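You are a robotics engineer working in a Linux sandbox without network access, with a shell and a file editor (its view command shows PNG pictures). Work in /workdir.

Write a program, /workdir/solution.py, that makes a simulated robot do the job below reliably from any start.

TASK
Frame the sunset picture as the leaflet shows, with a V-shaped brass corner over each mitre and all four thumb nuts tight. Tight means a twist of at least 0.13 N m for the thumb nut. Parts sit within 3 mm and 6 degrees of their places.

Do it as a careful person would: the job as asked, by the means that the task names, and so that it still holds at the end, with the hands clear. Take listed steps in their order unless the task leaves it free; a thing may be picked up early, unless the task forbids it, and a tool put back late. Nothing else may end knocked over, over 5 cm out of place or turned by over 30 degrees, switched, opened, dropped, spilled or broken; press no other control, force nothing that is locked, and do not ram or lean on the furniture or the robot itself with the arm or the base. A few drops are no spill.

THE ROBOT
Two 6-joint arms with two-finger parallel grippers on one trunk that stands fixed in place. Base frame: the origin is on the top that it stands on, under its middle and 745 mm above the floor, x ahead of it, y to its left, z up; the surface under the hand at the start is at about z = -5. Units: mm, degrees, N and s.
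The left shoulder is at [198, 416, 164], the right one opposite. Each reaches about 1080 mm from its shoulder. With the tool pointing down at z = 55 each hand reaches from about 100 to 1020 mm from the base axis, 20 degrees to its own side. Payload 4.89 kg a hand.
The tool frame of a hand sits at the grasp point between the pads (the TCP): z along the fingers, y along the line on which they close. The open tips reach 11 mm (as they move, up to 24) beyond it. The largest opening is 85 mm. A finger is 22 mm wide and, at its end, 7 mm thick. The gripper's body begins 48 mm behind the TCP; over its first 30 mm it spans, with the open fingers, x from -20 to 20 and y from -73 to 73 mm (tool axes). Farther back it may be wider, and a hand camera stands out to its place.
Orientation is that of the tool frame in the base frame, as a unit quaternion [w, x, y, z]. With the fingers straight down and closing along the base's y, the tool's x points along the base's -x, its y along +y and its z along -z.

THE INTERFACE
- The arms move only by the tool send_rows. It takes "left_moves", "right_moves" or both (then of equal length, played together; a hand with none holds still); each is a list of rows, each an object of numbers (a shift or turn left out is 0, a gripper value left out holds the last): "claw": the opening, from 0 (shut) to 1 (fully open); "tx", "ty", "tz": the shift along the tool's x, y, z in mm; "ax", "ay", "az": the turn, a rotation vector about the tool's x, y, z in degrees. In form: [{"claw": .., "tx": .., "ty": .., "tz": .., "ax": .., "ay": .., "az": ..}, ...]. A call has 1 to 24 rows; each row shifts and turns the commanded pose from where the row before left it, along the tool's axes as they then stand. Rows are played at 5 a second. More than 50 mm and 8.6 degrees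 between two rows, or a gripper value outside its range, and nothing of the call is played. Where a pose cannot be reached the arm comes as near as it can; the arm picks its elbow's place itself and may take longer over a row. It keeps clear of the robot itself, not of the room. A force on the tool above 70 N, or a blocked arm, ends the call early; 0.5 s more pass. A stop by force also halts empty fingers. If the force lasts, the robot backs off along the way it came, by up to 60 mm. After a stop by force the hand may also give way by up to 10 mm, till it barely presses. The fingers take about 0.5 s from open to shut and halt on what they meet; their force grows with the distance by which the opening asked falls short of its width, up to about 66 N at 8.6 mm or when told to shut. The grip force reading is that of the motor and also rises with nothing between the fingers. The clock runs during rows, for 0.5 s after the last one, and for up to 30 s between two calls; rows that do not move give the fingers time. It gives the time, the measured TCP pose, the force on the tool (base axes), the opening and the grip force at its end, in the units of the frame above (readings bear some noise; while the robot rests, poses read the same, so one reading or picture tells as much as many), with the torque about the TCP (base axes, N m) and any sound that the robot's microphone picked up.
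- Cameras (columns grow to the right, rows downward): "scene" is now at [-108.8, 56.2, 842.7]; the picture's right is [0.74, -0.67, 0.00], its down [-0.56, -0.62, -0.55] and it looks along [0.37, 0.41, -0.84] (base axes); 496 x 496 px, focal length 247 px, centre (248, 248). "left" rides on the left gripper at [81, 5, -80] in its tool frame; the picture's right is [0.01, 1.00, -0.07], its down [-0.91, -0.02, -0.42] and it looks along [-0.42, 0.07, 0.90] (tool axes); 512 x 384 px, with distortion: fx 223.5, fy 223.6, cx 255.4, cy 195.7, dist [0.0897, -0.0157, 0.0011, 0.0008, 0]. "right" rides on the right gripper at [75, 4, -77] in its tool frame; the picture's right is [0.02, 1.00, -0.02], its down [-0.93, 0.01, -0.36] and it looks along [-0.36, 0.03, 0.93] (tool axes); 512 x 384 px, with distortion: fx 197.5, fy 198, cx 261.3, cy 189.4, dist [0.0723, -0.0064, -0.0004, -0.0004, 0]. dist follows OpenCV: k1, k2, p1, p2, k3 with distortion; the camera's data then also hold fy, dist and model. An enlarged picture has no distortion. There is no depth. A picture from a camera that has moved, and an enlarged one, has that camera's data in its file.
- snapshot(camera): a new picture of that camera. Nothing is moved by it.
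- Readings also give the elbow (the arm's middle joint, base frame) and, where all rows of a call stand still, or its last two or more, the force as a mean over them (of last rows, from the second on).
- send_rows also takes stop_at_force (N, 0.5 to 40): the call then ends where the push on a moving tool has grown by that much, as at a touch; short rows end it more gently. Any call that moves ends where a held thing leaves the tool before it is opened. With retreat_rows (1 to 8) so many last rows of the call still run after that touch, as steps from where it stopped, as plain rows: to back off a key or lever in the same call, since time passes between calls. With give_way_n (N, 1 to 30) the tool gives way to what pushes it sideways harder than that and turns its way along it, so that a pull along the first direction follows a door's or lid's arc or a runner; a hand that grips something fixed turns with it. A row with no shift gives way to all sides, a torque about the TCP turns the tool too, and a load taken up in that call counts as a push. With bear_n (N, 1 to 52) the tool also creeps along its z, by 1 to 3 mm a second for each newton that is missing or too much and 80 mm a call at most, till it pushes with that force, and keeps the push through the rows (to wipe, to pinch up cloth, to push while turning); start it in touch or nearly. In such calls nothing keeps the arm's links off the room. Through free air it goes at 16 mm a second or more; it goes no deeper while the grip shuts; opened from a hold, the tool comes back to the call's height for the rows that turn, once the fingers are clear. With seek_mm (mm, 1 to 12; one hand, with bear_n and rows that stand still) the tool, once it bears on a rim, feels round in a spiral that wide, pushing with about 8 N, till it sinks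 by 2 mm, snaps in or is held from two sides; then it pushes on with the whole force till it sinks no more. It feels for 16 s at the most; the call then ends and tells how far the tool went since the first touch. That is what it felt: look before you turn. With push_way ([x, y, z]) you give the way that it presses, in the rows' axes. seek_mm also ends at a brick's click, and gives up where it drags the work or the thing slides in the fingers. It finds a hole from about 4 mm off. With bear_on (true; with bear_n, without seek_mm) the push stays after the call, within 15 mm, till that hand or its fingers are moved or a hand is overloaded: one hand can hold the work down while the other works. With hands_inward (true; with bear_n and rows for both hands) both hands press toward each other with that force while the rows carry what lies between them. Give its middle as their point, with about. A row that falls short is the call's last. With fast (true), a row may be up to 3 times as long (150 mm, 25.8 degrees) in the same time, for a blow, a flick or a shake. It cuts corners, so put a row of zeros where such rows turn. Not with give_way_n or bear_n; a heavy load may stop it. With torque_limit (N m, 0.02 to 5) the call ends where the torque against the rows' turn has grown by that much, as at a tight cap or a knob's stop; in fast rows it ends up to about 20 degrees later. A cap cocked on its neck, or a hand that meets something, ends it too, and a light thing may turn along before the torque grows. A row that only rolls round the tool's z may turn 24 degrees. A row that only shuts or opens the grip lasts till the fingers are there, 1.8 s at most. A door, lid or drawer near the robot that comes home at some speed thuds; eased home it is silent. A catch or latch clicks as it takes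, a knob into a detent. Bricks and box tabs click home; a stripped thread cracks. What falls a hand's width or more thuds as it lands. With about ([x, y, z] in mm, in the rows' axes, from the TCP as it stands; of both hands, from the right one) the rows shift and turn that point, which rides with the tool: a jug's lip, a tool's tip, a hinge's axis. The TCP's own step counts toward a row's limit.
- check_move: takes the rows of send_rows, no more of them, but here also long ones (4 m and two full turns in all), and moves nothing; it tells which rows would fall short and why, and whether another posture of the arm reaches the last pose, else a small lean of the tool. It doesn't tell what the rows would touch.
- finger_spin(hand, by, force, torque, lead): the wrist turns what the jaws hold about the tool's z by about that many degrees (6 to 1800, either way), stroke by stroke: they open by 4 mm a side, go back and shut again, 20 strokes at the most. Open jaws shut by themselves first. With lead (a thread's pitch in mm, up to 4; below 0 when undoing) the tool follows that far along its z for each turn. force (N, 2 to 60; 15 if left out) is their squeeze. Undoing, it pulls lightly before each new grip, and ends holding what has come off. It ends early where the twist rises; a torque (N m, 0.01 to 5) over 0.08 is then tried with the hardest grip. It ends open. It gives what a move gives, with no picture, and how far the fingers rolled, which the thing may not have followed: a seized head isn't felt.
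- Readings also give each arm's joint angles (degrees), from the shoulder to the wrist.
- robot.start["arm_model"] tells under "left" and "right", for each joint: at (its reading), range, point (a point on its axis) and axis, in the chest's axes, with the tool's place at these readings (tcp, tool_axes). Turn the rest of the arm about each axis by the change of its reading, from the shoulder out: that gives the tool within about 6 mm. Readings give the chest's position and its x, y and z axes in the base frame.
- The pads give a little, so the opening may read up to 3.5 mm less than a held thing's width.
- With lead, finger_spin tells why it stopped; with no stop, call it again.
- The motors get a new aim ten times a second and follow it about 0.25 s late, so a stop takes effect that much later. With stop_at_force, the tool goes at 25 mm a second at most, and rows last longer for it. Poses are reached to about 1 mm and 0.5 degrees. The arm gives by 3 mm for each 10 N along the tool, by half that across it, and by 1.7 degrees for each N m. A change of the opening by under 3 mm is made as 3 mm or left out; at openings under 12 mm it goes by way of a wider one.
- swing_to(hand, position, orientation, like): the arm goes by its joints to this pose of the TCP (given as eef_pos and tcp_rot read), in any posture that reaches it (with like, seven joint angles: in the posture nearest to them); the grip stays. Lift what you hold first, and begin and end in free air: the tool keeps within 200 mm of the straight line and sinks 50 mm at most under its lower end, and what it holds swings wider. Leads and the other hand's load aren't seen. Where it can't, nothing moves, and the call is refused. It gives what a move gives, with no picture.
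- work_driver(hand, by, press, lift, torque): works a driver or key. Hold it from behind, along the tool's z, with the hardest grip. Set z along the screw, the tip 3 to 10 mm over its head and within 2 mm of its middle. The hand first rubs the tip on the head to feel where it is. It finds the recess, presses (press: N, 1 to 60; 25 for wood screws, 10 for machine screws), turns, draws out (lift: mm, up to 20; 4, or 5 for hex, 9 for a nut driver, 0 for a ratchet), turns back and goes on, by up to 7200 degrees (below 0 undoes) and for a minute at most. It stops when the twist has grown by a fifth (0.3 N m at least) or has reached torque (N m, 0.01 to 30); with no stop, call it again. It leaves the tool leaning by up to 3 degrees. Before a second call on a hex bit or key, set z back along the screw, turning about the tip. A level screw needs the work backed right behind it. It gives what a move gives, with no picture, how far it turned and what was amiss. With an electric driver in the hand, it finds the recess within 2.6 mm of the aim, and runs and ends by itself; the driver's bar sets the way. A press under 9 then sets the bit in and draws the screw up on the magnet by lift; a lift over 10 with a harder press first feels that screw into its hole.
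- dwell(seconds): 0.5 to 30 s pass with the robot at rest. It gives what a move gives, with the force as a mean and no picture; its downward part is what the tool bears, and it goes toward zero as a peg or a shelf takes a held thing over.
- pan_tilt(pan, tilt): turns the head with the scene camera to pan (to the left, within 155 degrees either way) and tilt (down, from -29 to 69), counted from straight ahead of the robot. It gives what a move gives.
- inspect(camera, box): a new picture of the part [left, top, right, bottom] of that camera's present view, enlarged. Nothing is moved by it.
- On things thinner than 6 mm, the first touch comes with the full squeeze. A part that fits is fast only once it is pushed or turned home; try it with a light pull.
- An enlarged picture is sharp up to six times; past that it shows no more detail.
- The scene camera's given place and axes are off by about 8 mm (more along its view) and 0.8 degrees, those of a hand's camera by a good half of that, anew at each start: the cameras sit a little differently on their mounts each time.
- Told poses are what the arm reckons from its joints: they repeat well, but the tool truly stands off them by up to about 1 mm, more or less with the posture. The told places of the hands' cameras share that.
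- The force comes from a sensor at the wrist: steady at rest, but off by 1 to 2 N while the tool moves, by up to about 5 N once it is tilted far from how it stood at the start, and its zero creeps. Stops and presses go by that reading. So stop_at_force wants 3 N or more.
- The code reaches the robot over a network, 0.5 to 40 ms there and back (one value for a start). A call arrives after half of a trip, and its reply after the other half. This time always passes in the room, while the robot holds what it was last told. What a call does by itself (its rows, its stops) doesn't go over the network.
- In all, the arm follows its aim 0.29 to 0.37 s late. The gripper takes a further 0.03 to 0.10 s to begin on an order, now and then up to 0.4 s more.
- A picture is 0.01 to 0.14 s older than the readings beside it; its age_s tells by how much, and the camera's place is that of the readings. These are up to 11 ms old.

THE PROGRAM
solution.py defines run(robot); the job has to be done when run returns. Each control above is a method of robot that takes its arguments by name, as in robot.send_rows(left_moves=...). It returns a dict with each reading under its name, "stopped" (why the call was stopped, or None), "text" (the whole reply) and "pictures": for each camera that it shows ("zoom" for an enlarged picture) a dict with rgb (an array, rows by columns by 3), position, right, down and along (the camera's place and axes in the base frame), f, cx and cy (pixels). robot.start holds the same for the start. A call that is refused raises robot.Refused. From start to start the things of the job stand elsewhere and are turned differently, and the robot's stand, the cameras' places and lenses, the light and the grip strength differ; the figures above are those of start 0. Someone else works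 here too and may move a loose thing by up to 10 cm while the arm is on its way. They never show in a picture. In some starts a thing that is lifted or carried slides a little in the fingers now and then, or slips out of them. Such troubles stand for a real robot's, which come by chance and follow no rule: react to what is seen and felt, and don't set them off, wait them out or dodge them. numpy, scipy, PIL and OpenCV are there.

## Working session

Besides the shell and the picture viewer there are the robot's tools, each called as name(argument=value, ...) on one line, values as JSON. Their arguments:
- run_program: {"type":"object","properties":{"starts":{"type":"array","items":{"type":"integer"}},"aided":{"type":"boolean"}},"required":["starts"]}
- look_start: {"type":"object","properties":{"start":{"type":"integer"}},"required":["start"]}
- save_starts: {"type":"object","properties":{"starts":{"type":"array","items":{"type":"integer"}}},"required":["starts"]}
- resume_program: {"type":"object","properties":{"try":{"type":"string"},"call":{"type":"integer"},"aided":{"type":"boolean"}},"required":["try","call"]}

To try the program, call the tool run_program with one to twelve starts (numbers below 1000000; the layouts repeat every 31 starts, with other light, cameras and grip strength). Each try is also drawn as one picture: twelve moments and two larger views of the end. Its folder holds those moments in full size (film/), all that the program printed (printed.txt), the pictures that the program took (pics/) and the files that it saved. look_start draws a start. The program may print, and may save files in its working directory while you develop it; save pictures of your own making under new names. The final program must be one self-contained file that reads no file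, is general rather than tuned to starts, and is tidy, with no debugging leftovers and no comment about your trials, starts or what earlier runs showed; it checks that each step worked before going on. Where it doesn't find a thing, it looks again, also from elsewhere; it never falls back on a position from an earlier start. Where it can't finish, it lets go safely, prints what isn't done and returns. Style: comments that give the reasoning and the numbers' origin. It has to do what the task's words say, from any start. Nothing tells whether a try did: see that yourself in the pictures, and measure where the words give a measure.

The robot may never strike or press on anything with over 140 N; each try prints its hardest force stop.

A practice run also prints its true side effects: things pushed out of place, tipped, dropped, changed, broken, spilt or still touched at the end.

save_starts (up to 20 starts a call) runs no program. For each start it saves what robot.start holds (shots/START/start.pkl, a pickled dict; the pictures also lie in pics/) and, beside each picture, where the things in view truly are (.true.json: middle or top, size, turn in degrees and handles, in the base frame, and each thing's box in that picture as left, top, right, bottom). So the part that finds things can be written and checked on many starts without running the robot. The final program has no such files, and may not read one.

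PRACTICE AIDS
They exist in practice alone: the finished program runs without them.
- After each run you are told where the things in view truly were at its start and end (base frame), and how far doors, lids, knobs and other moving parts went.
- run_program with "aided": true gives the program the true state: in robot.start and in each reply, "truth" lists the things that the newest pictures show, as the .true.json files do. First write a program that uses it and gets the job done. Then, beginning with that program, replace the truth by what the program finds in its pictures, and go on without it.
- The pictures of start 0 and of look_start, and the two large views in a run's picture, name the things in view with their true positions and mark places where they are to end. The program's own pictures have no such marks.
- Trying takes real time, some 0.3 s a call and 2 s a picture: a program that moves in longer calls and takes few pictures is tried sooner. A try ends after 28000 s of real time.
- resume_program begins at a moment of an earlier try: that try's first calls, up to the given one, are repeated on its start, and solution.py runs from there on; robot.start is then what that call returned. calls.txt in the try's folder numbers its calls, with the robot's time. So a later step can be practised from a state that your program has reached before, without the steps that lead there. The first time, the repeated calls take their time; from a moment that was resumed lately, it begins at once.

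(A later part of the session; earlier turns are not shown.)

```bash
cd /workdir && cat src/h_sheets.py src/l_sheetfall.py
```

```text
# ---------------------------------------------------------------------------------------------------------------------
# Taking up, pressing home and letting go

BULGE = 105.0  # an arm's base overhangs what lies closer to its axis than this, so that has to be drawn out first


def nearest_spoke(cell, points):
    """The shortest of the level ways from a base's axis to one of these points."""
    return min(((point - arm.chain.base)[:2] for point in points for arm in (cell.left, cell.right)), key=np.linalg.norm)


def take_up(cell, arm, part, width, pose):
    """Shuts the fingers on a part at this pose and lifts it. The pads give by up to 3.5 mm; empty ones shut to 1 mm."""
    def holds():
        return max(1.2, width - 3.5) < arm.opening < width + 2.5

    arm.grip(0)
    log('grip', part.kind, arm.opening, width)
    if not holds():
        if part.kind == 'corner' and 2 < arm.opening < 6:  # they have stood it on edge, so they lay it over again
            arm.grip(13)
            arm.lower(shift(z=22) @ arm.aim @ shift(y=25), force=5)
        raise Trouble(f'the fingers missed the {part.kind}')
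    arm.held, arm.hold, arm.source = part, inverse(pose) @ arm.aim, pose
    cell.parts.remove(part)
    spoke = nearest_spoke(cell, apply(pose, part.hull()))
    if np.linalg.norm(spoke) < BULGE:
        arm.rise(7)
        arm.line(shift(*BULGE * unit(spoke) - spoke, 3) @ arm.aim, 6)
    arm.rise(40)
    if not holds():
        raise Trouble(f'the {part.kind} slipped from the fingers')


def ease_home(arm, height, force):
    """Wiggles in growing circles until the tool gets under this height."""
    for radius in (0.4, 1.2, 2.2, 3.2):
        arm.wiggle(radius, force)
        log('wiggle', radius, arm.pose[2, 3] - height + 1.8, arm.force)
        if arm.pose[2, 3] < height:
            break


def note_seated(cell, part, seat):
    part.seat, part.pose = seat, cell.panel.pose @ seat
    cell.parts.append(part)


def fingertips(cell, places, yaws=(0, 90, 180, 270)):
    """An arm, and its shut tool's poses with the tips' lowest edge at these places; no poses if they are out of reach.
    The tool takes the nearest of the turns that leaves the arm room, and leans from or toward the base if need be."""
    options = itertools.product((0, 15, -15, 30, -30), cell.arms)
    for lean, arm in sorted(options, key=lambda option: abs(option[0]) + 20 * (option[1] is not cell.working)):
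        heading = turn('z', cell.heading(arm, places[0][:3, 3]))
        tilt, runs = heading @ turn('y', lean) @ inverse(heading), []
        for yaw in yaws:
            tool = tilt @ lying(0, 0, tip_reach(0), yaw_of(places[0]) + yaw) @ DOWN
            runs.append([shift(*place[:3, 3] + [0, 0, np.abs(tool[2, :2]) @ TIPS]) @ tool for place in places])
        for tools in sorted(runs, key=lambda tools: apart(tools[0], arm.aim)[1]):
            if cell.ease(arm, [*tools, shift(z=50) @ tools[0]]) > 3:
                cell.change_to(arm)
                return arm, tools
    return cell.working, []


def feel(cell, place, depth=6.0):
    """How much higher than this place the shut fingers touch something; not a number if it is out of reach."""
    arm, tools = fingertips(cell, [place])
    if not tools:
        return np.nan
    cell.travel(arm, shift(z=38) @ tools[0], opening=0)
    arm.lower(shift(z=-depth) @ tools[0], force=3)
    height = arm.pose[2, 3] - tools[0][2, 3]
    log('touch', height, round(tilt_of(tools[0])))
    arm.rise(40)
    return height


def check_sheet(cell, part, places):
    """Feels that a sheet lies flat between the pins. If it doesn't, it has to be taken up again."""
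    heights = np.array([feel(cell, part.pose @ shift(*place, THICKNESS[part.kind] * part.scale)) for place in places])
    part.done = not any(np.abs(heights) > 2)
    if not part.done:
        part.seat = None
        cell.astray.add(part.kind)
        raise Trouble(f'the {part.kind} does not lie flat on the panel')


def let_go(cell, arm):
    """Puts what the hand still holds back where it was taken, or else straight down, and lifts the hand clear.
    What has slipped out is noted as lying under the hand, to be looked for from there."""
    arm.play([arm.aim] * 2)
    part = arm.held
    if part and arm.reading('grip_force') > 5 and arm.opening > 1.2:
        try:
            cell.travel(arm, shift(z=42) @ arm.source @ arm.hold)
        except NoWay:
            print('There is no way back, so the part is set down here.')
        arm.lower(cell.raised(arm, shift(z=-500) @ arm.aim, -3))
    elif part:
        cell.astray.add(part.kind)
    if part:
        centre = apply(arm.pose, arm.load.mean(0))
        arm.held, part.pose = None, arm.source
        if part.kind not in THICKNESS:
            part.pose = lying(*part.pose[:3, 3], yaw_of(arm.pose @ inverse(arm.hold)))
        if part.kind not in UPRIGHT:
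            part.pose = shift(*(centre - part.centre)[:2]) @ part.pose
        elif np.linalg.norm((centre - cell.slot)[:2]) > 60:  # any nearer, it may be back in its slot
            part.pose = lying(*centre[:2], cell.table, 0)
        cell.parts.insert(0, part)
    if arm.lowered:
        arm.grip(min(85, arm.opening + 10))
        arm.rise(50)


# ---------------------------------------------------------------------------------------------------------------------
# Picture and pane. They stand upright and can only be held by their top edge, but the gripper is too thick to lay them
# flat. So the foot is set down against the far pins, and the sheet is let down leaning on the lower finger.

SLANT = 55.0  # degrees from the level; the wrist then stays well over the table
BITE = 18.0  # of the fingers over the top edge
OVERHANG = 58.0  # of the sheet's end toward the camera, which stands 75 to 81 out and so sees the foot's corner


def edge_grip(part, end, overhang=OVERHANG):
    """The tool's pose on a sheet's top (+y) edge, near its +x or -x end."""
    a, b = np.array(SHEET) * part.scale
    thickness = THICKNESS[part.kind] * part.scale
    return (shift(end * (a - overhang), b - BITE + tip_reach(thickness), thickness / 2)
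            @ turn('x', 90) @ turn('z', 90 - 90 * end))


def turned_over(part):
    return part.pose @ shift(z=THICKNESS[part.kind] * part.scale) @ turn('y', 180)


def tipped(part, place, angle, gap):
    """A sheet's pose when it is tipped up about its -y edge, that edge being `gap` short of its place."""
    b = SHEET[1] * part.scale
    return place @ shift(y=gap - b) @ turn('x', angle) @ shift(y=b)


def shows_print(cell, picture, part):
    """Above zero if the sunset faces the camera: the warmth scatters by 0.25 or more over it, by 0.05 over its back."""
    inside = ground_grid(part.pose, np.arange(-70, 71, 5.0), np.arange(-45, 46, 5.0))
    values, seen = sample(picture, tones_of(cell, picture), inside)
    return seen.mean() * (values[seen, 1].std() - 0.13) if seen.any() else 0


def look_at_picture(cell, arm):
    """Finds the upright picture anew from either side, and which side is printed."""
    if not cell.loose('picture'):
        take_stock(cell, survey(cell))
    part = cell.loose('picture')[0]
    top, yaw, pictures = apply(part.pose, [0, SHEET[1], 0]), yaw_of(part.pose), []
    for side in (-1, 1):
        yaws = sorted(yaw + np.array([0, 180]), key=lambda each: -np.cos(np.radians(each - yaw_of(arm.aim @ DOWN))))
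        pictures += cell.view(arm, top + side * 85 * part.pose[:3, 2], 210,
                              directions_of([*yaws, yaw + 90 * side, yaw - 90 * side], (10, -10, 30, -30)))
    found = picture_candidates(cell, pictures, top)
    if not found or found[0][0] < 0.3 * trust(cell, 'picture', found[0][1]):
        raise cell.forget(part, 'is not where it seemed to be')
    log('picture', P(found[0][1]), found[0][0])
    note_picture(cell, found[0][1])
    part, printed, wood = cell.loose('picture')[0], 0, 0
    rack_top = part.pose @ shift(y=(RACK[2] - SLOT_FLOOR - SHEET[1]) * cell.scale) @ turn('x', 90)
    for picture in pictures:
        aside = apply(inverse(part.pose), picture.place)[2]
        printed += aside * shows_print(cell, picture, part)
        beside = ground_grid(rack_top, np.arange(-35, 36, 5.0), np.sign(aside) * np.arange(29, 56, 2.0))
        values, seen = sample(picture, likeness(tones_of(cell, picture), TONES['pine'][0]), beside)
        wood += np.sign(aside) * np.mean(seen * (values - 0.4))  # the rack goes on only toward its second slot
    log('printed', printed, 'wood', wood)
    if abs(wood) > 0.3:
        cell.parts.remove(cell.loose('pane')[int(wood < 0)])
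    if printed < 0:
        part.pose = turned_over(part)
    return part


def look_at_pane(cell):
    """The pane is found by the rack, which shows through it: it stands in the slot in which the picture did not."""
    s = cell.scale
    pictures = cell.view(cell.left, np.r_[cell.slot[:2], cell.table], 360)
    found = [(mark, pose) for mark, pose in candidates(cell, pictures, 'rack', cell.slot)
             if np.linalg.norm(pose[:2, 3] - cell.slot[:2]) < 90]
    if not found or found[0][0] < 0.08:
        raise Trouble('the rack is not in sight')
    log('rack', P(found[0][1]), found[0][0])
    slots = [found[0][1] @ shift(0, (side * SLOT_GAP + THICKNESS['pane']) / 2 * s, (SLOT_FLOOR + SHEET[1]) * s) @ turn('x', 90)
             for side in (-1, 1)]
    part = Part('pane', max(slots, key=lambda pose: np.linalg.norm(pose[:3, 3] - cell.slot)), s)
    cell.parts = [other for other in cell.parts if other.kind != 'pane'] + [part]
    cell.choose_parking()
    return part


def tipping_way(part, place, bar):
    """A carried sheet's poses from upright to its slant. Upright, its foot is over the near or the far bar of the mount,
    or over the bare panel there, so that it shows against a plain ground."""
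    first = (SHEET[1] + bar * (SHEET[1] - BAR['mount'] / 2) + THICKNESS[part.kind] / 2) * part.scale
    return [shift(z=45) @ tipped(part, place, angle, gap) for angle, gap in np.linspace((90, first), (SLANT, 28), 7)]


def plan_sheet(cell, part, holds):
    """One of the ways to hold a sheet, the way round in which to lay it, and the bar over which to bring it. A hold is
    its ease and cost, the arm, the sheet's pose with the side that goes up, the end, and the tool's offset from there."""
    plans = []
    for hold, seat, bar in itertools.product(holds, seats_of(part.kind, part.scale)[0], (-1, 1)):
        taking, cost, arm, _, end, offset = hold[:6]
        grip, place = edge_grip(part, end) @ offset, cell.panel.pose @ seat
        laying = [each @ grip for each in (*tipping_way(part, place, bar)[::2], tipped(part, place, SLANT, 3))]
        laying.append(shift(*(apply(place, [0, SHEET[1] * part.scale, 0]) - apply(laying[-1], [0, 0, 24]))) @ laying[-1])
        laying = [shift(*-35 * end * place[:3, 0]) @ laying[0], *laying, laying[-1] @ shift(z=-50)]
        eases = taking, cell.ease(arm, laying) if taking > 0 else 0
        if min(eases) > 0:
            plans.append((min(*eases, 15) + 0.01 * sum(eases) - cost - bar, hold[2:], seat, bar))
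    log('plans', [(round(plan[0]), plan[1][2], plan[1][4:], plan[3]) for plan in best_first(plans)[:3]], len(plans))
    if not plans:
        raise Trouble(f'the {part.kind} cannot be brought to the panel')
    return best_first(plans)[cell.attempt // 2 % len(plans)][1:]


def take_from_rack(cell, arm, kind):
    part = look_at_picture(cell, arm) if kind == 'picture' else look_at_pane(cell)
    sides, holds = [part.pose] + [turned_over(part)] * (kind == 'pane'), []
    # A lean toward the sheet's end keeps the shoulder off a rack close by, or brings a far one within reach.
    for pose, end, lean in itertools.product(sides, (1, -1), (0, 15, 25)):
        ease = cell.ease(arm, [shift(z=BITE + 25) @ pose @ edge_grip(part, end) @ turn('y', -lean)])
        holds.append((ease, lean / 3, arm, pose, end, turn('y', -lean)))
    (_, part.pose, end, offset), seat, bar = plan_sheet(cell, part, holds)
    tool = part.pose @ edge_grip(part, end) @ offset
    cell.travel(arm, shift(z=BITE + 25) @ tool, opening=30)
    if arm.lower(tool, force=5, step=5):
        raise Trouble(f'the fingers met something over the {kind}')
    take_up(cell, arm, part, THICKNESS[kind] * part.scale, part.pose)
    return end, offset, seat, bar


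def foot_depth(part):
    """From the TCP to the foot of a held sheet."""
    return tip_reach(THICKNESS[part.kind]) - BITE + 2 * SHEET[1] * part.scale


def foot_corner(picture, tool, part):
    """How far from the tool's axis the held sheet's foot ends, or None if that doesn't show.

    The camera sees the sheet edge-on, as a wedge whose tip is this corner; the background there has to be plain."""
    xs, ys = OVERHANG + np.arange(-26, 22, 0.25), np.arange(-3, 3.1, 0.25)
    strips = cv2.blur(picture.colours(picture.project(ground_grid(tool @ shift(z=foot_depth(part)), xs, ys))[0]), (1, 9))[4:-4]
    DEBUG.append(strips)
    slope = 4 * np.linalg.norm(gaussian_filter1d(strips, 2, axis=1, order=1), axis=2).max(0)  # grey levels a mm
    least = max(12, 0.42 * slope[xs > OVERHANG - 6].max())  # nearer the hand, its shadow may cross the wedge
    peaks = np.flatnonzero((slope == maximum_filter(slope, 9)) & (slope > least))
    log('peaks', xs[peaks], slope[peaks], np.median(slope), slope.max())
    return xs[peaks[-1]] if len(peaks) else None


def finger_under(part, place, tool, opening, angle, gap, bite):
    """This slanted tool, shifted so that a tipped sheet's top edge rests on its lower pad, `bite` from the tip."""
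    pose = inverse(place) @ tool
    edge = apply(tipped(part, np.eye(4), angle, gap), [0, SHEET[1] * part.scale, 0])
    way, normal = unit(pose[:3, 2] * [0, 1, 1]), pose[:3, 1] * np.sign(pose[2, 1])
    pose[1:3, 3] = (edge + (bite - tip_reach(opening)) * way + opening / 2 * normal)[1:]
    return place @ pose


def let_down(arm, part, place):
    """Opens the fingers and lowers the leaning sheet on the lower one, which then draws out from under it."""
    length, thickness = 2 * SHEET[1] * part.scale, THICKNESS[part.kind] * part.scale
    opening = 38.0  # the upper finger then clears the sheet when it lies flat
    tool_at = functools.partial(finger_under, part, place, arm.aim, opening)
    arm.held = None
    arm.play([arm.aim] * 3, opening)
    first = SLANT - np.degrees((opening - thickness) / 2 / length)
    # On the way down the finger pushes the foot up to the far pins; the near edge passes the pins' tips at 10 degrees.
    steps = [*np.linspace((first, thickness, BITE - 2), (22, thickness, 12), 7)[1:], (22, 0, 12), (22, -3, 12), (21, -3, 12),
             (18, -2, 11), (15, -1, 10), (13, 0, 9), (11, 0, 8), (9, 0, 7), (7, 0, 6)]
    arm.play([tool_at(*step) for step in steps])
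    arm.lower(tool_at(2, 0, 5), force=3)
    arm.play([shift(*(out * place[:3, 1] + [0, 0, 1])) @ arm.aim for out in range(0, 11, 2)])
    arm.line(arm.aim @ shift(z=-50))


def stand_on_panel(cell, arm, part, end, offset, seat, bar):
    """Measures the panel and the held sheet, and sets that on its foot at a slant. False if the panel has been moved."""
    s = part.scale
    cell.travel(arm, tipping_way(part, cell.panel.pose @ seat, bar)[0] @ shift(x=-35 * end) @ arm.hold)
    picture = cell.look(arm)
    if not measure_panel(cell, [picture], cell.panel.pose, (4, 2.5, 1.5)):
        return False
    corner = apply(arm.pose @ inverse(arm.hold), [end * SHEET[0] * s, -SHEET[1] * s, 0])
    overhang = foot_corner(cell.enlarge(arm, picture, corner, 25), arm.pose @ inverse(offset), part) or OVERHANG
    # The sheet was taken to within 1 mm. If its foot is farther out, its weight has swung it in the fingers.
    swing = max(0, overhang - OVERHANG - 1)
    arm.hold = edge_grip(part, end, overhang - swing) @ turn('y', -np.degrees(swing / foot_depth(part))) @ offset
    place = cell.panel.pose @ seat
    standing = tipped(part, place, SLANT, THICKNESS[part.kind] * s * np.sin(np.radians(SLANT)) + 1)
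    arm.play([pose @ arm.hold for pose in tipping_way(part, place, bar)[1:]])
    arm.settle(standing @ shift(y=45) @ arm.hold)
    touched = arm.lower(standing @ shift(y=-12) @ arm.hold, force=3)
    short = (inverse(standing) @ arm.pose @ inverse(arm.hold))[1, 3]
    log('foot short', short)
    if not touched or short > BITE:  # it cannot have slid farther than that
        arm.line(standing @ shift(y=45) @ arm.hold)
    return touched and short <= BITE


def lay_sheet(cell, kind):
    if not cell.seated(kind):
        cell.change_to(cell.left)  # the rack stands at the kit's left end
        in_rack = kind not in cell.astray and cell.attempt < 2 and all(part.stands for part in cell.loose(kind))
        fallen = None if in_rack else find_fallen_sheet(cell, kind)
        end, offset, seat, bar = scoop_up(cell, fallen) if fallen else take_from_rack(cell, cell.left, kind)
        arm, part = cell.working, cell.working.held
        for _ in range(3):
            if stand_on_panel(cell, arm, part, end, offset, seat, bar):
                break
            find_panel_again(cell, arm)
        else:
            raise Trouble(f'the foot of the {kind} does not get to its place')
        let_down(arm, part, cell.panel.pose @ seat)
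        note_seated(cell, part, seat)
    cell.choose_parking()
    check_sheet(cell, cell.seated(kind)[0], [(0, 30), (0, -30)])

# ---------------------------------------------------------------------------------------------------------------------
# A picture or pane that has fallen, or rides on the pins, mostly has an edge in the air. The lower finger goes under
# that and tips the sheet up till both fingers can shut on it.

def find_fallen_sheet(cell, kind):
    """The sheet as it lies near where it was lost, or None if it may be standing in the rack."""
    last = (cell.loose(kind) or [Part(kind, shift(*cell.slot) @ turn('x', 90), cell.scale)])[0]
    part, pictures = Part(kind, lying(*last.centre[:2], cell.table, 50 * cell.attempt), cell.scale), []
    window = polygon(rectangle(*np.array(SHEET) - BAR['mount'])[::-1], THICKNESS['mount']).scaled(cell.scale)
    cell.astray.add(kind)
    for height, aside in ((400, (90, 0, 0)), (260, (0, 60, 0))):
        for side in (-1, 1):
            for picture in cell.view(cell.left, apply(part.pose, side * np.array(aside)), height):
                pictures.append(show_tint(cell, picture) if kind == 'pane' else picture)
        marks = [(0.45, part.pose)]
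        for _, pose in candidates(cell, pictures, kind, part.centre)[:20]:
            pose, share = fit_pose(pictures, part.outline, pose, [5] * 6, (8, 5, 3, 2), tolerance=1.2)
            outer, inner = (best_supported(pictures, outline, [pose])[0] for outline in (part.outline, window))
            marks.append(((share + outer) / 2 - 0.7 * inner, pose))  # the mount is of the same size, but has a window
        mark, part.pose = best_first(marks)[0]
        log('fallen', kind, P(part.pose), mark)
    if mark < 0.55:  # sheets reach 0.65 or more, look-alikes 0.47
        if last.stands:
            return None
        raise Trouble(f'the {kind} is not in sight')
    if kind == 'picture' and sum(shows_print(cell, picture, part) for picture in pictures) < 0:
        part.pose = turned_over(part)
    cell.parts = [other for other in cell.parts if other.kind != kind] + [part]
    return part


def scoop_up(cell, part):
    """Takes a lying sheet by a long edge. Returns the end, the tool's offset, the seat and the bar for laying it."""
    opening, holds = 50.0, []

    def tools_for(pose, end, offset, slant):
        upper = pose if pose[2, 2] > 0 else turned_over(Part(part.kind, pose, part.scale))
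        tool = tipped(part, upper, slant, 0) @ inverse(upper) @ pose @ edge_grip(part, end) @ offset
        return functools.partial(finger_under, part, upper, tool, opening)

    faces = [part.pose] + [turned_over(part)] * (part.kind == 'pane')
    for face, yaw, end, slant in itertools.product(faces, (0, 180), (1, -1), (20, 28, 38, 50)):
        pose = face @ turn('z', yaw)
        for bite, aside in itertools.product(np.arange(BITE, 5, -2), (0, 10, -10)):  # 5 mm would not hold the pane
            tool_at = tools_for(pose, end, shift(x=aside), slant)
            if min(hand_room(cell, part, tool_at(0, gap, bite), opening) for gap in (0, 12, 24)) > 0.5:
                tools = [tool_at(0, 0, bite), tool_at(0, 24, bite), shift(z=40) @ tool_at(slant - 8, 0, bite)]
                cost = (BITE - bite) / 2 + (90 - tilt_of(tools[0])) / 3  # the edge may slide off a steep pad
                holds += [(cell.ease(arm, tools), cost, arm, pose, end, shift(x=aside), slant, bite) for arm in cell.arms]
                break
    (arm, part.pose, end, offset, slant, bite), seat, bar = plan_sheet(cell, part, holds)
    tool_at = tools_for(part.pose, end, offset, slant)
    outside = tool_at(0, bite + 6, bite)
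    cell.change_to(arm)
    cell.travel(arm, shift(z=40) @ outside, opening)
    if arm.lower(outside, force=3):
        bite -= (arm.pose[2, 3] + 0.5 - outside[2, 3]) / np.sin(np.radians(slant))
    log('scoop', arm.name, end, slant, tilt_of(arm.pose), bite)
    if bite < 4:
        raise Trouble(f'there is no room for a finger under the {part.kind}')
    # Shutting, the lower finger tips it by the last 9 degrees.
    arm.play([tool_at(0, gap, bite) for gap in np.linspace(bite + 6, -3, 9)]
             + [tool_at(angle, -3, bite) for angle in range(slant - 8)], stop_at_force=15)
    offset = offset @ shift(z=bite - BITE)
    width = THICKNESS[part.kind] * part.scale + 2  # the pins may hold it askew in the fingers
    take_up(cell, arm, part, width, arm.aim @ inverse(edge_grip(part, end) @ offset))
    return end, offset, seat, bar
```

```bash
cd /workdir && cat src/i_flat.py
```

```text
# ---------------------------------------------------------------------------------------------------------------------
# The parts that lie flat: they are taken from above and lowered straight onto their seats

CLEARLY = 0.77  # of the edges of a part that lies as it should, at least this share fits; of a fallen one, less
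HOVER = 55.0  # a carried part's underside over the panel, clear of the studs
UNDER = 5.0  # the tips reach this far under spacer and mount, for a safe hold; these drop the last bit between the pins
ENGAGED = 6.2  # a nut's height over its seat when its thread meets the stud's; on top of the stud it is 9.5


def grip_width(part):
    return {**BAR, 'corner': 2 * LEG_HALF, 'nut': 2 * NUT_RADIUS}.get(part.kind, RAIL_OUT + RAIL_IN) * part.scale


def grips_of(part, lean):
    """The tool's poses on a part, each with a cost. Near a base or the leaflet the tool has to lean; it does so about
    the line on which the fingers close, and by 30 degrees at most toward the camera, which would get too low."""
    s, kind, width = part.scale, part.kind, grip_width(part)
    if kind in BAR:  # across a side, best the middle of a long one
        low, (a, b) = -UNDER, np.array(SHEET) * s - width / 2
        places = [(turn('z', yaw) @ shift(x, b), abs(x) / 20) for yaw in (0, 180) for x in (0, -30, 30)]
        places += [(turn('z', yaw) @ shift(y=a), 3) for yaw in (90, 270)]
    elif kind in RAIL_HALF:  # by its lip, so that the inner finger stays over the pane
        low = (RAIL_HEIGHT - RAIL_LIP) * s + 1.5
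        places = [(shift(x, (RAIL_OUT - RAIL_IN) / 2 * s), abs(x) / 5) for x in (0, -20, 20)]
    elif kind == 'corner':  # across a leg
        low, out = -0.3, LEG_HALF * s + 17 + abs(lean) / 10
        places = [(lying(-out, 0, 0, 180), 0), (lying(0, -out, 0, 270), 0)]
    else:
        low, places = 3.5, [(turn('z', yaw), 0) for yaw in range(0, 180, 45)]
    grips = []
    for (place, cost), yaw, angle in itertools.product(places, (0, 180), {lean, -lean} - {-45}):
        sin, cos = np.sin(np.radians(angle)), np.cos(np.radians(angle))  # the 22 mm wide tips then hold with a corner
        tips = shift(-11 * cos * angle / 45, 0, low + 11 * abs(sin)) @ turn('y', angle)
        hidden = 3 * (kind == 'corner' and yaw == 180)  # the knee then lies behind the fingers, for the camera
        hidden += max(0, -angle) / 8 * (kind != 'nut')  # and a low camera sees little of part and panel
        grips.append((place @ turn('z', yaw) @ tips @ shift(z=tip_reach(width)) @ DOWN, cost + hidden + lean / 3))
    return grips


def hand_room(cell, part, tool, opening, floor=-np.inf):
    """How near the fingers (22 mm wide, 7 mm thick at the end, then spreading) and the camera get to the table and to other
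    parts. The floor on which the part lies does not count: the tips stop on that."""
    profile = [(0, 0), (7, 0), (9, 10), (12, 22), (16, 36), (28, 48), (38, 62), (63 - opening / 2, 81)]
    fingers = [(x, side * (opening / 2 + out), tip_reach(opening) - up)
               for x in (-11, -4, 4, 11) for side in (-1, 1) for out, up in profile]
    points = apply(tool, np.r_[fingers, box_corners((60, -34, -124), (108, 39, -76))])
    points[:, 2] = np.maximum(points[:, 2], floor + 4)
    gaps = [other.distance(points).min() for other in [cell.panel, *cell.parts] if other is not part]
    return min(gaps + [points[:, 2].min() - cell.table] * bool(floor < cell.table - 50))


def is_covered(cell, arm, part, tool):
    """Whether the frame stands between the hand's camera and a part."""
    ray = np.linspace(part.centre, (tool @ arm.mount)[:3, 3], 30)
    return any(other.distance(ray).min() < 5 for other in cell.seated(*RAIL_HALF))


def plan_flat(cell, part):
    """The arm, grip and seat for a part, chosen so that the others of its kind can also get to a seat; or None.

    Room beyond 12 mm earns nothing, so a plain grip by the arm that is at work wins wherever it will do."""
    seats = cell.free_seats(part.kind)
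    parts = [part, *(other for other in cell.loose(part.kind) if other is not part)][:len(seats)]
    best = {}
    for lean in (0, 15, 30, 45):
        for arm in cell.arms:
            putting = {}  # a round nut gives the same few tool poses again and again

            def put_ease(seat):
                tool = cell.panel.pose @ seat @ grip
                key = (tool.round(1) + 0).tobytes()
                if key not in putting:
                    putting[key] = cell.ease(arm, [tool, shift(z=45) @ tool], apply(inverse(grip), part.hull()))
                return putting[key]

            for grip, cost in grips_of(part, lean):
                cost += 2 * (arm is not cell.working)
                for i, each in enumerate(parts):
                    tool = each.pose @ grip
                    take = min(cell.ease(arm, [tool, shift(z=70) @ tool]),
                               4 * hand_room(cell, each, tool, grip_width(each) + 10, each.pose[2, 3]))
                    blind = 3 * is_covered(cell, arm, each, shift(z=16) @ tool)
                    for j, turns in enumerate(seats if take > 0 else []):
                        seat = max(turns, key=put_ease)
                        ease = min(take, put_ease(seat))
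                        mark = min(4 * ease - 9, ease, 12) + 0.01 * (take + put_ease(seat)) - cost - blind
                        if ease > 0 and mark > best.get((i, j), [-99])[0]:
                            best[i, j] = mark, arm, grip, seat
        orders = [order for order in itertools.permutations(range(len(seats)), len(parts)) if (0, order[0]) in best]
        marks = {order: [best.get(pair, [-50])[0] for pair in enumerate(order)] for order in orders}
        order = max(orders, key=lambda order: sum(marks[order]), default=None)
        if order and min(marks[order]) > 12 - (lean + 15) / 3:  # more lean could not do better
            break
    if not order:
        return None
    log('plan', part.kind, best[0, order[0]][1].name, 'lean', round(tilt_of(best[0, order[0]][2])), np.array(marks[order]))
    return best[0, order[0]][1:]


def shows_bore(picture, nut):
    """Whether a nut is upside down: the rim of its 6 mm bore is a step from light to dark, while a dome's middle gleams."""
    middles = ground_grid(nut.pose @ shift(z=NUT_HEIGHT * nut.scale), *[np.arange(-3, 3.1, 0.5)] * 2).reshape(-1, 1, 3)
    inner, outer = (sample(picture, np.log(picture.rgb.sum(2) + 30), middles + circle(0, 0, 0, radius, count=24).points)[0]
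                    for radius in (2.4 * nut.scale, 4 * nut.scale))
    log('bore', np.percentile(outer - inner, 35, axis=1).max())
    return np.percentile(outer - inner, 35, axis=1).max() > 0.1


def measure_part(cell, arm, part, pictures, spread, reaches):
    """Refines a lying part's pose from pictures, the last one just taken. Returns the share of its edges that fit."""
    if part.kind in ('corner', 'nut'):
        pictures = [cell.enlarge(arm, pictures[-1], part.bodies(), 10)]
    if part.kind == 'nut' and 'nut' in cell.astray and spread > 2 and shows_bore(pictures[0], part):
        return 0
    if part.kind == 'nut':  # the gleams and shades on its dome are stronger than its edge, so only the material counts
        pictures[0].rgb = np.dstack([100 * brassiness(tones_of(cell, pictures[0]))] * 3)
    tip = spread if part.kind in BAR and len(pictures) > 1 else 1e-3  # these lie on bars, and may have tipped off one
    height = spread / 4 if part.kind == 'corner' else tip  # their rest is 11 to 13 mm high
    spreads = spread, spread, height, tip, tip, 1e-3 if part.kind == 'nut' else spread
    # The spacer's two edges and its shadow's are easily taken for each other, so its fit starts from places round about.
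    asides = itertools.product((0, -10, 10) if part.kind == 'spacer' else (0,), repeat=2)
    fits = [fit_pose(pictures, part.outline, part.pose @ shift(*aside), spreads, reaches) for aside in asides]
    pose, share = max(fits, key=lambda fit: fit[1] + 0.1 * (fit is fits[0] and len(pictures) == 1))
    log('measure', part.kind, six_of(inverse(part.pose) @ pose), share)
    part.pose = pose
    return share


def look_closely(cell, arm, part):
    """Finds a part anew from straight above; someone may have moved it since it was last seen. Returns the share of its
    edges that fit."""
    two = part.kind in BAR or part.kind in cell.astray  # two views tell the height
    for _ in range(3):
        pictures = []
        for aside in (-45, 45) if two else (0,):
            pictures += cell.view(arm, part.centre + aside * part.pose[:3, int(part.kind in RAIL_HALF)], 240)
        others = [other.centre for other in cell.loose(part.kind) if other is not part]
        found = best_first((mark / np.hypot(80, np.linalg.norm(seen.centre - part.centre)), mark, seen)
                           for mark, seen in detect(cell, pictures, part.kind, part.centre)
                           if not any(np.linalg.norm((seen.centre - other)[:2]) < 12 for other in others))
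        if not found:
            break
        _, mark, seen = found[0]
        if np.linalg.norm((seen.centre - part.centre)[:2]) < 20:
            part.pose = seen.pose
            share = measure_part(cell, arm, seen, pictures, 4, (6, 4, 2.5, 1.5) if part.kind in BAR else (4, 2.5, 1.5))
            if LOOKS[part.kind][0] == 'brass' and mark < 0.3 and share < CLEARLY:  # a joint in a pine rest reaches 0.26
                break
            if share > (0.5 if part.kind in BAR or not two else CLEARLY):
                part.pose = seen.pose
            cell.parts += [other for _, mark, other in found[1:] if mark > 0.42]  # the survey may have missed these
            return share
        cell.mistaken += [(part.kind, part.pose[:2, 3])] * (part.kind not in cell.astray)
        part.pose = seen.pose
    raise cell.forget(part, 'is not where it seemed to be')


def take_flat(cell, arm, part, grip):
    """Takes a part, keeping an eye on it till the fingers are just above it."""
    width = grip_width(part)
    above, opening = {'corner': (25, 85), 'nut': (35, 50)}.get(part.kind, (50, width + 30))

    def watch(part, least):
        if not is_covered(cell, arm, part, arm.pose) and measure_part(cell, arm, part, [cell.look(arm)], 2, (3, 1.5, 1)) < least:
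            raise Trouble(f'the {part.kind} has moved')

    cell.travel(arm, shift(z=above) @ part.pose @ grip, opening)
    watch(part, 0.5)
    tool, under = part.pose @ grip, UNDER * (part.kind in BAR)
    arm.line(shift(z=16 + under) @ tool, opening=width + 10)
    watch(copy.copy(part), 0.35)  # the fingers now hide too much of it for a measurement
    if arm.lower(tool, step=4):
        if arm.pose[2, 3] > tool[2, 3] + under + 2.5:
            raise Trouble(f'the fingers met something beside the {part.kind}')
        arm.line(shift(z=0.3) @ arm.aim)
    grip = grip @ shift(*(inverse(tool) @ arm.pose)[:3, 3] * [1, 0, 1])  # the fingers centre the part
    take_up(cell, arm, part, width, part.pose)
    arm.hold = grip
    if part.kind in BAR:  # if it has tipped, the way has to allow for its lowest corner
        measure_hold(arm, part, [from_tool(arm, cell.look(arm))])


def from_tool(arm, picture):
    """The picture with its camera placed in the tool's frame, in which a held part stands still."""
    picture, back = copy.copy(picture), inverse(arm.pose)
    picture.pose, picture.hidden = back @ picture.pose, [apply(back, body) for body in picture.hidden]
    return picture


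def centre_on_stud(cell, arm, picture, seat):
    """Rails and corners have play, so the aim is taken at the stud itself: a flat top 3 mm wide, with a 1 mm chamfer."""
    tip = pose = cell.panel.pose @ shift(*seat[:2, 3], STUD[2] * cell.scale)
    close = cell.enlarge(arm, picture, tip[:3, 3], 8)
    rings = (circle(0, 0, 0, 1.5, count=24) + circle(0, 0, -1, 2.5, count=40)).scaled(cell.scale)
    for steps in (np.arange(-3.5, 3.6, 0.25), np.arange(-0.3, 0.31, 0.1)):
        support, pose = best_supported([close], rings, [pose @ shift(x, y) for x in steps for y in steps])
    log('stud', (pose - tip)[:2, 3], support)
    DEBUG.append(('stud', close.call, tip, pose))
    if support > 0.3:
        cell.set_panel(shift(*(pose - tip)[:2, 3]) @ cell.panel.pose)


def measure_hold(arm, part, pictures):
    """Finds how a part lies in the fingers. The pads fix it across them, but thin card may droop; and if the edges don't
    fit, it has slid down or swung between them."""
    fingers, droop = shift(z=tip_reach(arm.opening) - 3), 1.0 if part.kind in BAR else 0.1
    outline = {'nut': part.outline, 'corner': Outline(*part.outline.columns()[:3])}.get(part.kind, part.outline.solid())
    turns = (1e-3,) * 3 if part.kind == 'nut' else (droop, 0.15, 0.15)
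    pose, share = fit_pose(pictures, outline, inverse(arm.hold), (0.5, 0.3, 0.2, *turns), (2.5, 1.5, 1), fingers)
    if share < 0.9 and part.kind != 'nut':
        guesses = [fingers @ turn('y', a) @ turn('x', b * droop) @ inverse(arm.hold @ fingers)
                   for a in range(-10, 11, 5) for b in (-8, 0, 8)]
        fits = [fit_pose(pictures[-1:], outline, guess, (1, 0.3, 2, 4 * droop, 3, 0.2), (5, 3, 2, 1.5, 1), fingers)
                for guess in guesses]
        pose, share = max([(pose, share)] + [(slid, fit - 0.07) for slid, fit in fits], key=lambda pair: pair[1])
    log('in hand', six_of(inverse(fingers) @ pose @ arm.hold @ fingers), share)
    if share < 0.55:
        raise Trouble(f'the {part.kind} has shifted in the fingers')
    arm.hold = inverse(pose)


def aim_flat(cell, arm, part, seat):
    """Carries a part over its seat, measuring the panel and the part in the fingers on the way."""
    hover, small, held = shift(z=HOVER * cell.scale - seat[2, 3]) @ seat @ arm.hold, part.kind in ('corner', 'nut'), []
    camera = (hover @ arm.mount)[:3, 3]
    sight = (camera - hover[:3, 2] * (camera[2] - STUD[2] * cell.scale) / hover[2, 2])[:2]

    def look_at(place):
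        stops = [cell.panel.pose @ shift(*share * (place - sight)) @ hover for share in (1, 0.7, 0.4, 0)]
        cell.travel(arm, next((stop for stop in stops if cell.ease(arm, [stop], arm.load) > 8), stops[-1]))
        part.pose = arm.pose @ inverse(arm.hold)
        picture = cell.look(arm)
        held.append(from_tool(arm, cell.enlarge(arm, picture, part.bodies(), 8) if small else picture))
        picture.hidden += part.bodies()
        return picture

    # The hand first stops where its camera looks at the middle of the panel, and so sees edges all round. Spacer and mount
    # would hide the panel's near end from there, so that is looked at through their window.
    first = np.clip(sight, (-65, -40), (65, 40)) + 75 * hover[:2, 0] * (part.kind in BAR)
    for least in (0.72, 0.55):
        pictures = [look_at(first), look_at(seat[:2, 3] if small else sight)]
        if measure_panel(cell, pictures, cell.panel.pose, (3, 2, 1.5), least):
            break
        find_panel_again(cell, arm)
    else:
        raise Trouble('the back panel cannot be measured')
    if small:
        centre_on_stud(cell, arm, pictures[1], seat)
    cell.travel(arm, cell.panel.pose @ hover)
    measure_hold(arm, part, held[-2:])


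def set_in(cell, arm, part, seat):
    """Lowers a part onto its pins or its stud, and lets go once it is down. Returns how much too high it seemed then."""
    s, place = cell.scale, cell.panel.pose @ seat
    goal = shift(z=ENGAGED * s * (part.kind == 'nut')) @ place @ arm.hold
    if part.kind in RAIL_HALF:
        # A rail goes down 7 mm outside its place and then in between its neighbours, before the pins reach its holes.
        out = 7 * place[:3, 1]
        arm.line(shift(*out + [0, 0, (STUD[2] + 3) * s]) @ goal)
        if not arm.lower(shift(*out + [0, 0, 16.5 * s]) @ goal):
            arm.play([shift(*share * out + [0, 0, 16.5 * s]) @ goal for share in (0.7, 0.4, 0.2, 0, 0)])
    else:
        arm.settle(shift(z=(STUD[2] + 3) * s - seat[2, 3]) @ place @ arm.hold)
    arm.lower(shift(z=-2) @ goal, step=2.5)
    log('short', arm.pose[2, 3] - goal[2, 3], arm.force)
    force, home = 4 if part.kind in (*BAR, 'nut') else 9, goal[2, 3] + UNDER * (part.kind in BAR)
    if arm.pose[2, 3] > home + 0.8:  # heights are known to about 1 mm
        ease_home(arm, home + 1.8, force)
    # On top of its stud a nut is 3 mm too high; on their pins a corner is 5 mm and the others 13 or more. Less than that
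    # comes of a slide in the fingers.
    high = arm.pose[2, 3] - home
    if high > {'nut': 1.8, 'corner': 3.8}.get(part.kind, 6):
        raise Trouble(f'the {part.kind} does not go down')
    arm.held = None
    arm.grip(grip_width(part) + 24)  # a part may cling to a pad: at this width the pins strip it off
    note_seated(cell, part, seat)
    arm.rise(35)
    return high


def is_on_seat(cell, arm, part):
    """Sees from above whether a rail or a corner is on its seat. A glare may hide it, so it gets a second look."""
    for point in (cell.panel.pose[:3, 3], part.centre):
        pictures = cell.view(arm, point, 230)
        if not measure_panel(cell, pictures, cell.panel.pose, (6, 3, 1.5)):
            pictures = find_panel_again(cell, arm)
        pose, share = fit_pose(pictures, part.outline.solid(), part.pose, (1, 1, 1e-3, 1e-3, 1e-3, 1), (3, 2), tolerance=1.2)
        log('seat', part.kind, six_of(inverse(part.pose) @ pose)[[0, 1, 5]], share)
        if share > 0.45:
            return True
    return False


def choose_flat(cell, kind):
    """A loose part of this kind, measured and lying as it should, and the plan for it."""
    if cell.attempt > 1:
        cell.astray.add(kind)
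    stray = kind in cell.astray - BAR.keys()
    if cell.attempt:  # the last attempt may have pushed the frame, whose own parts must not be taken for loose ones
        with contextlib.suppress(Trouble):  # a fallen card may hide it
            find_panel_again(cell, cell.working)
    if not cell.loose(kind):
        take_stock(cell, survey(cell))
    if not cell.loose(kind):
        raise Trouble(f'no {kind} is in sight')
    part = cell.loose(kind)[0]
    for looks in range(8):
        plan = plan_flat(cell, part)
        cell.change_to(plan[0] if plan else cell.handiest(part.centre))
        share = look_closely(cell, cell.working, part)
        if share < 0.5 and not stray:
            raise cell.forget(part, 'is not where it seemed to be')
        doubted = stray and (share < CLEARLY or cell.attempt % 4 == 3 and not looks)  # or it keeps failing as it lies
        if not doubted or set_right(cell, part):
            plan = plan_flat(cell, part)
            if plan:
                return part, plan
            fetch(cell, part)
    raise cell.forget(part, 'cannot be brought to lie as it should')


def put_flat(cell, kind):
    part, (arm, grip, seat) = choose_flat(cell, kind)
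    cell.change_to(arm)
    take_flat(cell, arm, part, grip)
    aim_flat(cell, arm, part, seat)
    high = set_in(cell, arm, part, seat)
    if kind in (*RAIL_HALF, 'corner'):
        top = shift(-PIN_GAP / 2 * part.scale, 0, BRASS * part.scale) if kind == 'corner' else shift(0, 8, RAIL_HEIGHT * part.scale)
        if not is_on_seat(cell, arm, part) or high > 1.8 and feel(cell, part.pose @ top) > 2:
            cell.parts.insert(0, cell.parts.pop())
            part.seat = None
            cell.astray.add(kind)
            raise Trouble(f'the {kind} is not down on its seat')
    cell.astray.discard(kind)
    cell.spot = None


def put_card(cell, kind):
    """Spacer or mount. The side that was held went down by feel; the far one could still hang on a pin."""
    if not cell.seated(kind):
        put_flat(cell, kind)
    part = cell.seated(kind)[0]
    a, b = (np.array(SHEET) - BAR[kind] / 2) * cell.scale
    hand = apply(inverse(part.pose), cell.working.pose[:3, 3])[:2]
    check_sheet(cell, part, sorted([(0, b), (0, -b), (a, 0), (-a, 0)], key=lambda place: hand @ place)[:2])
```

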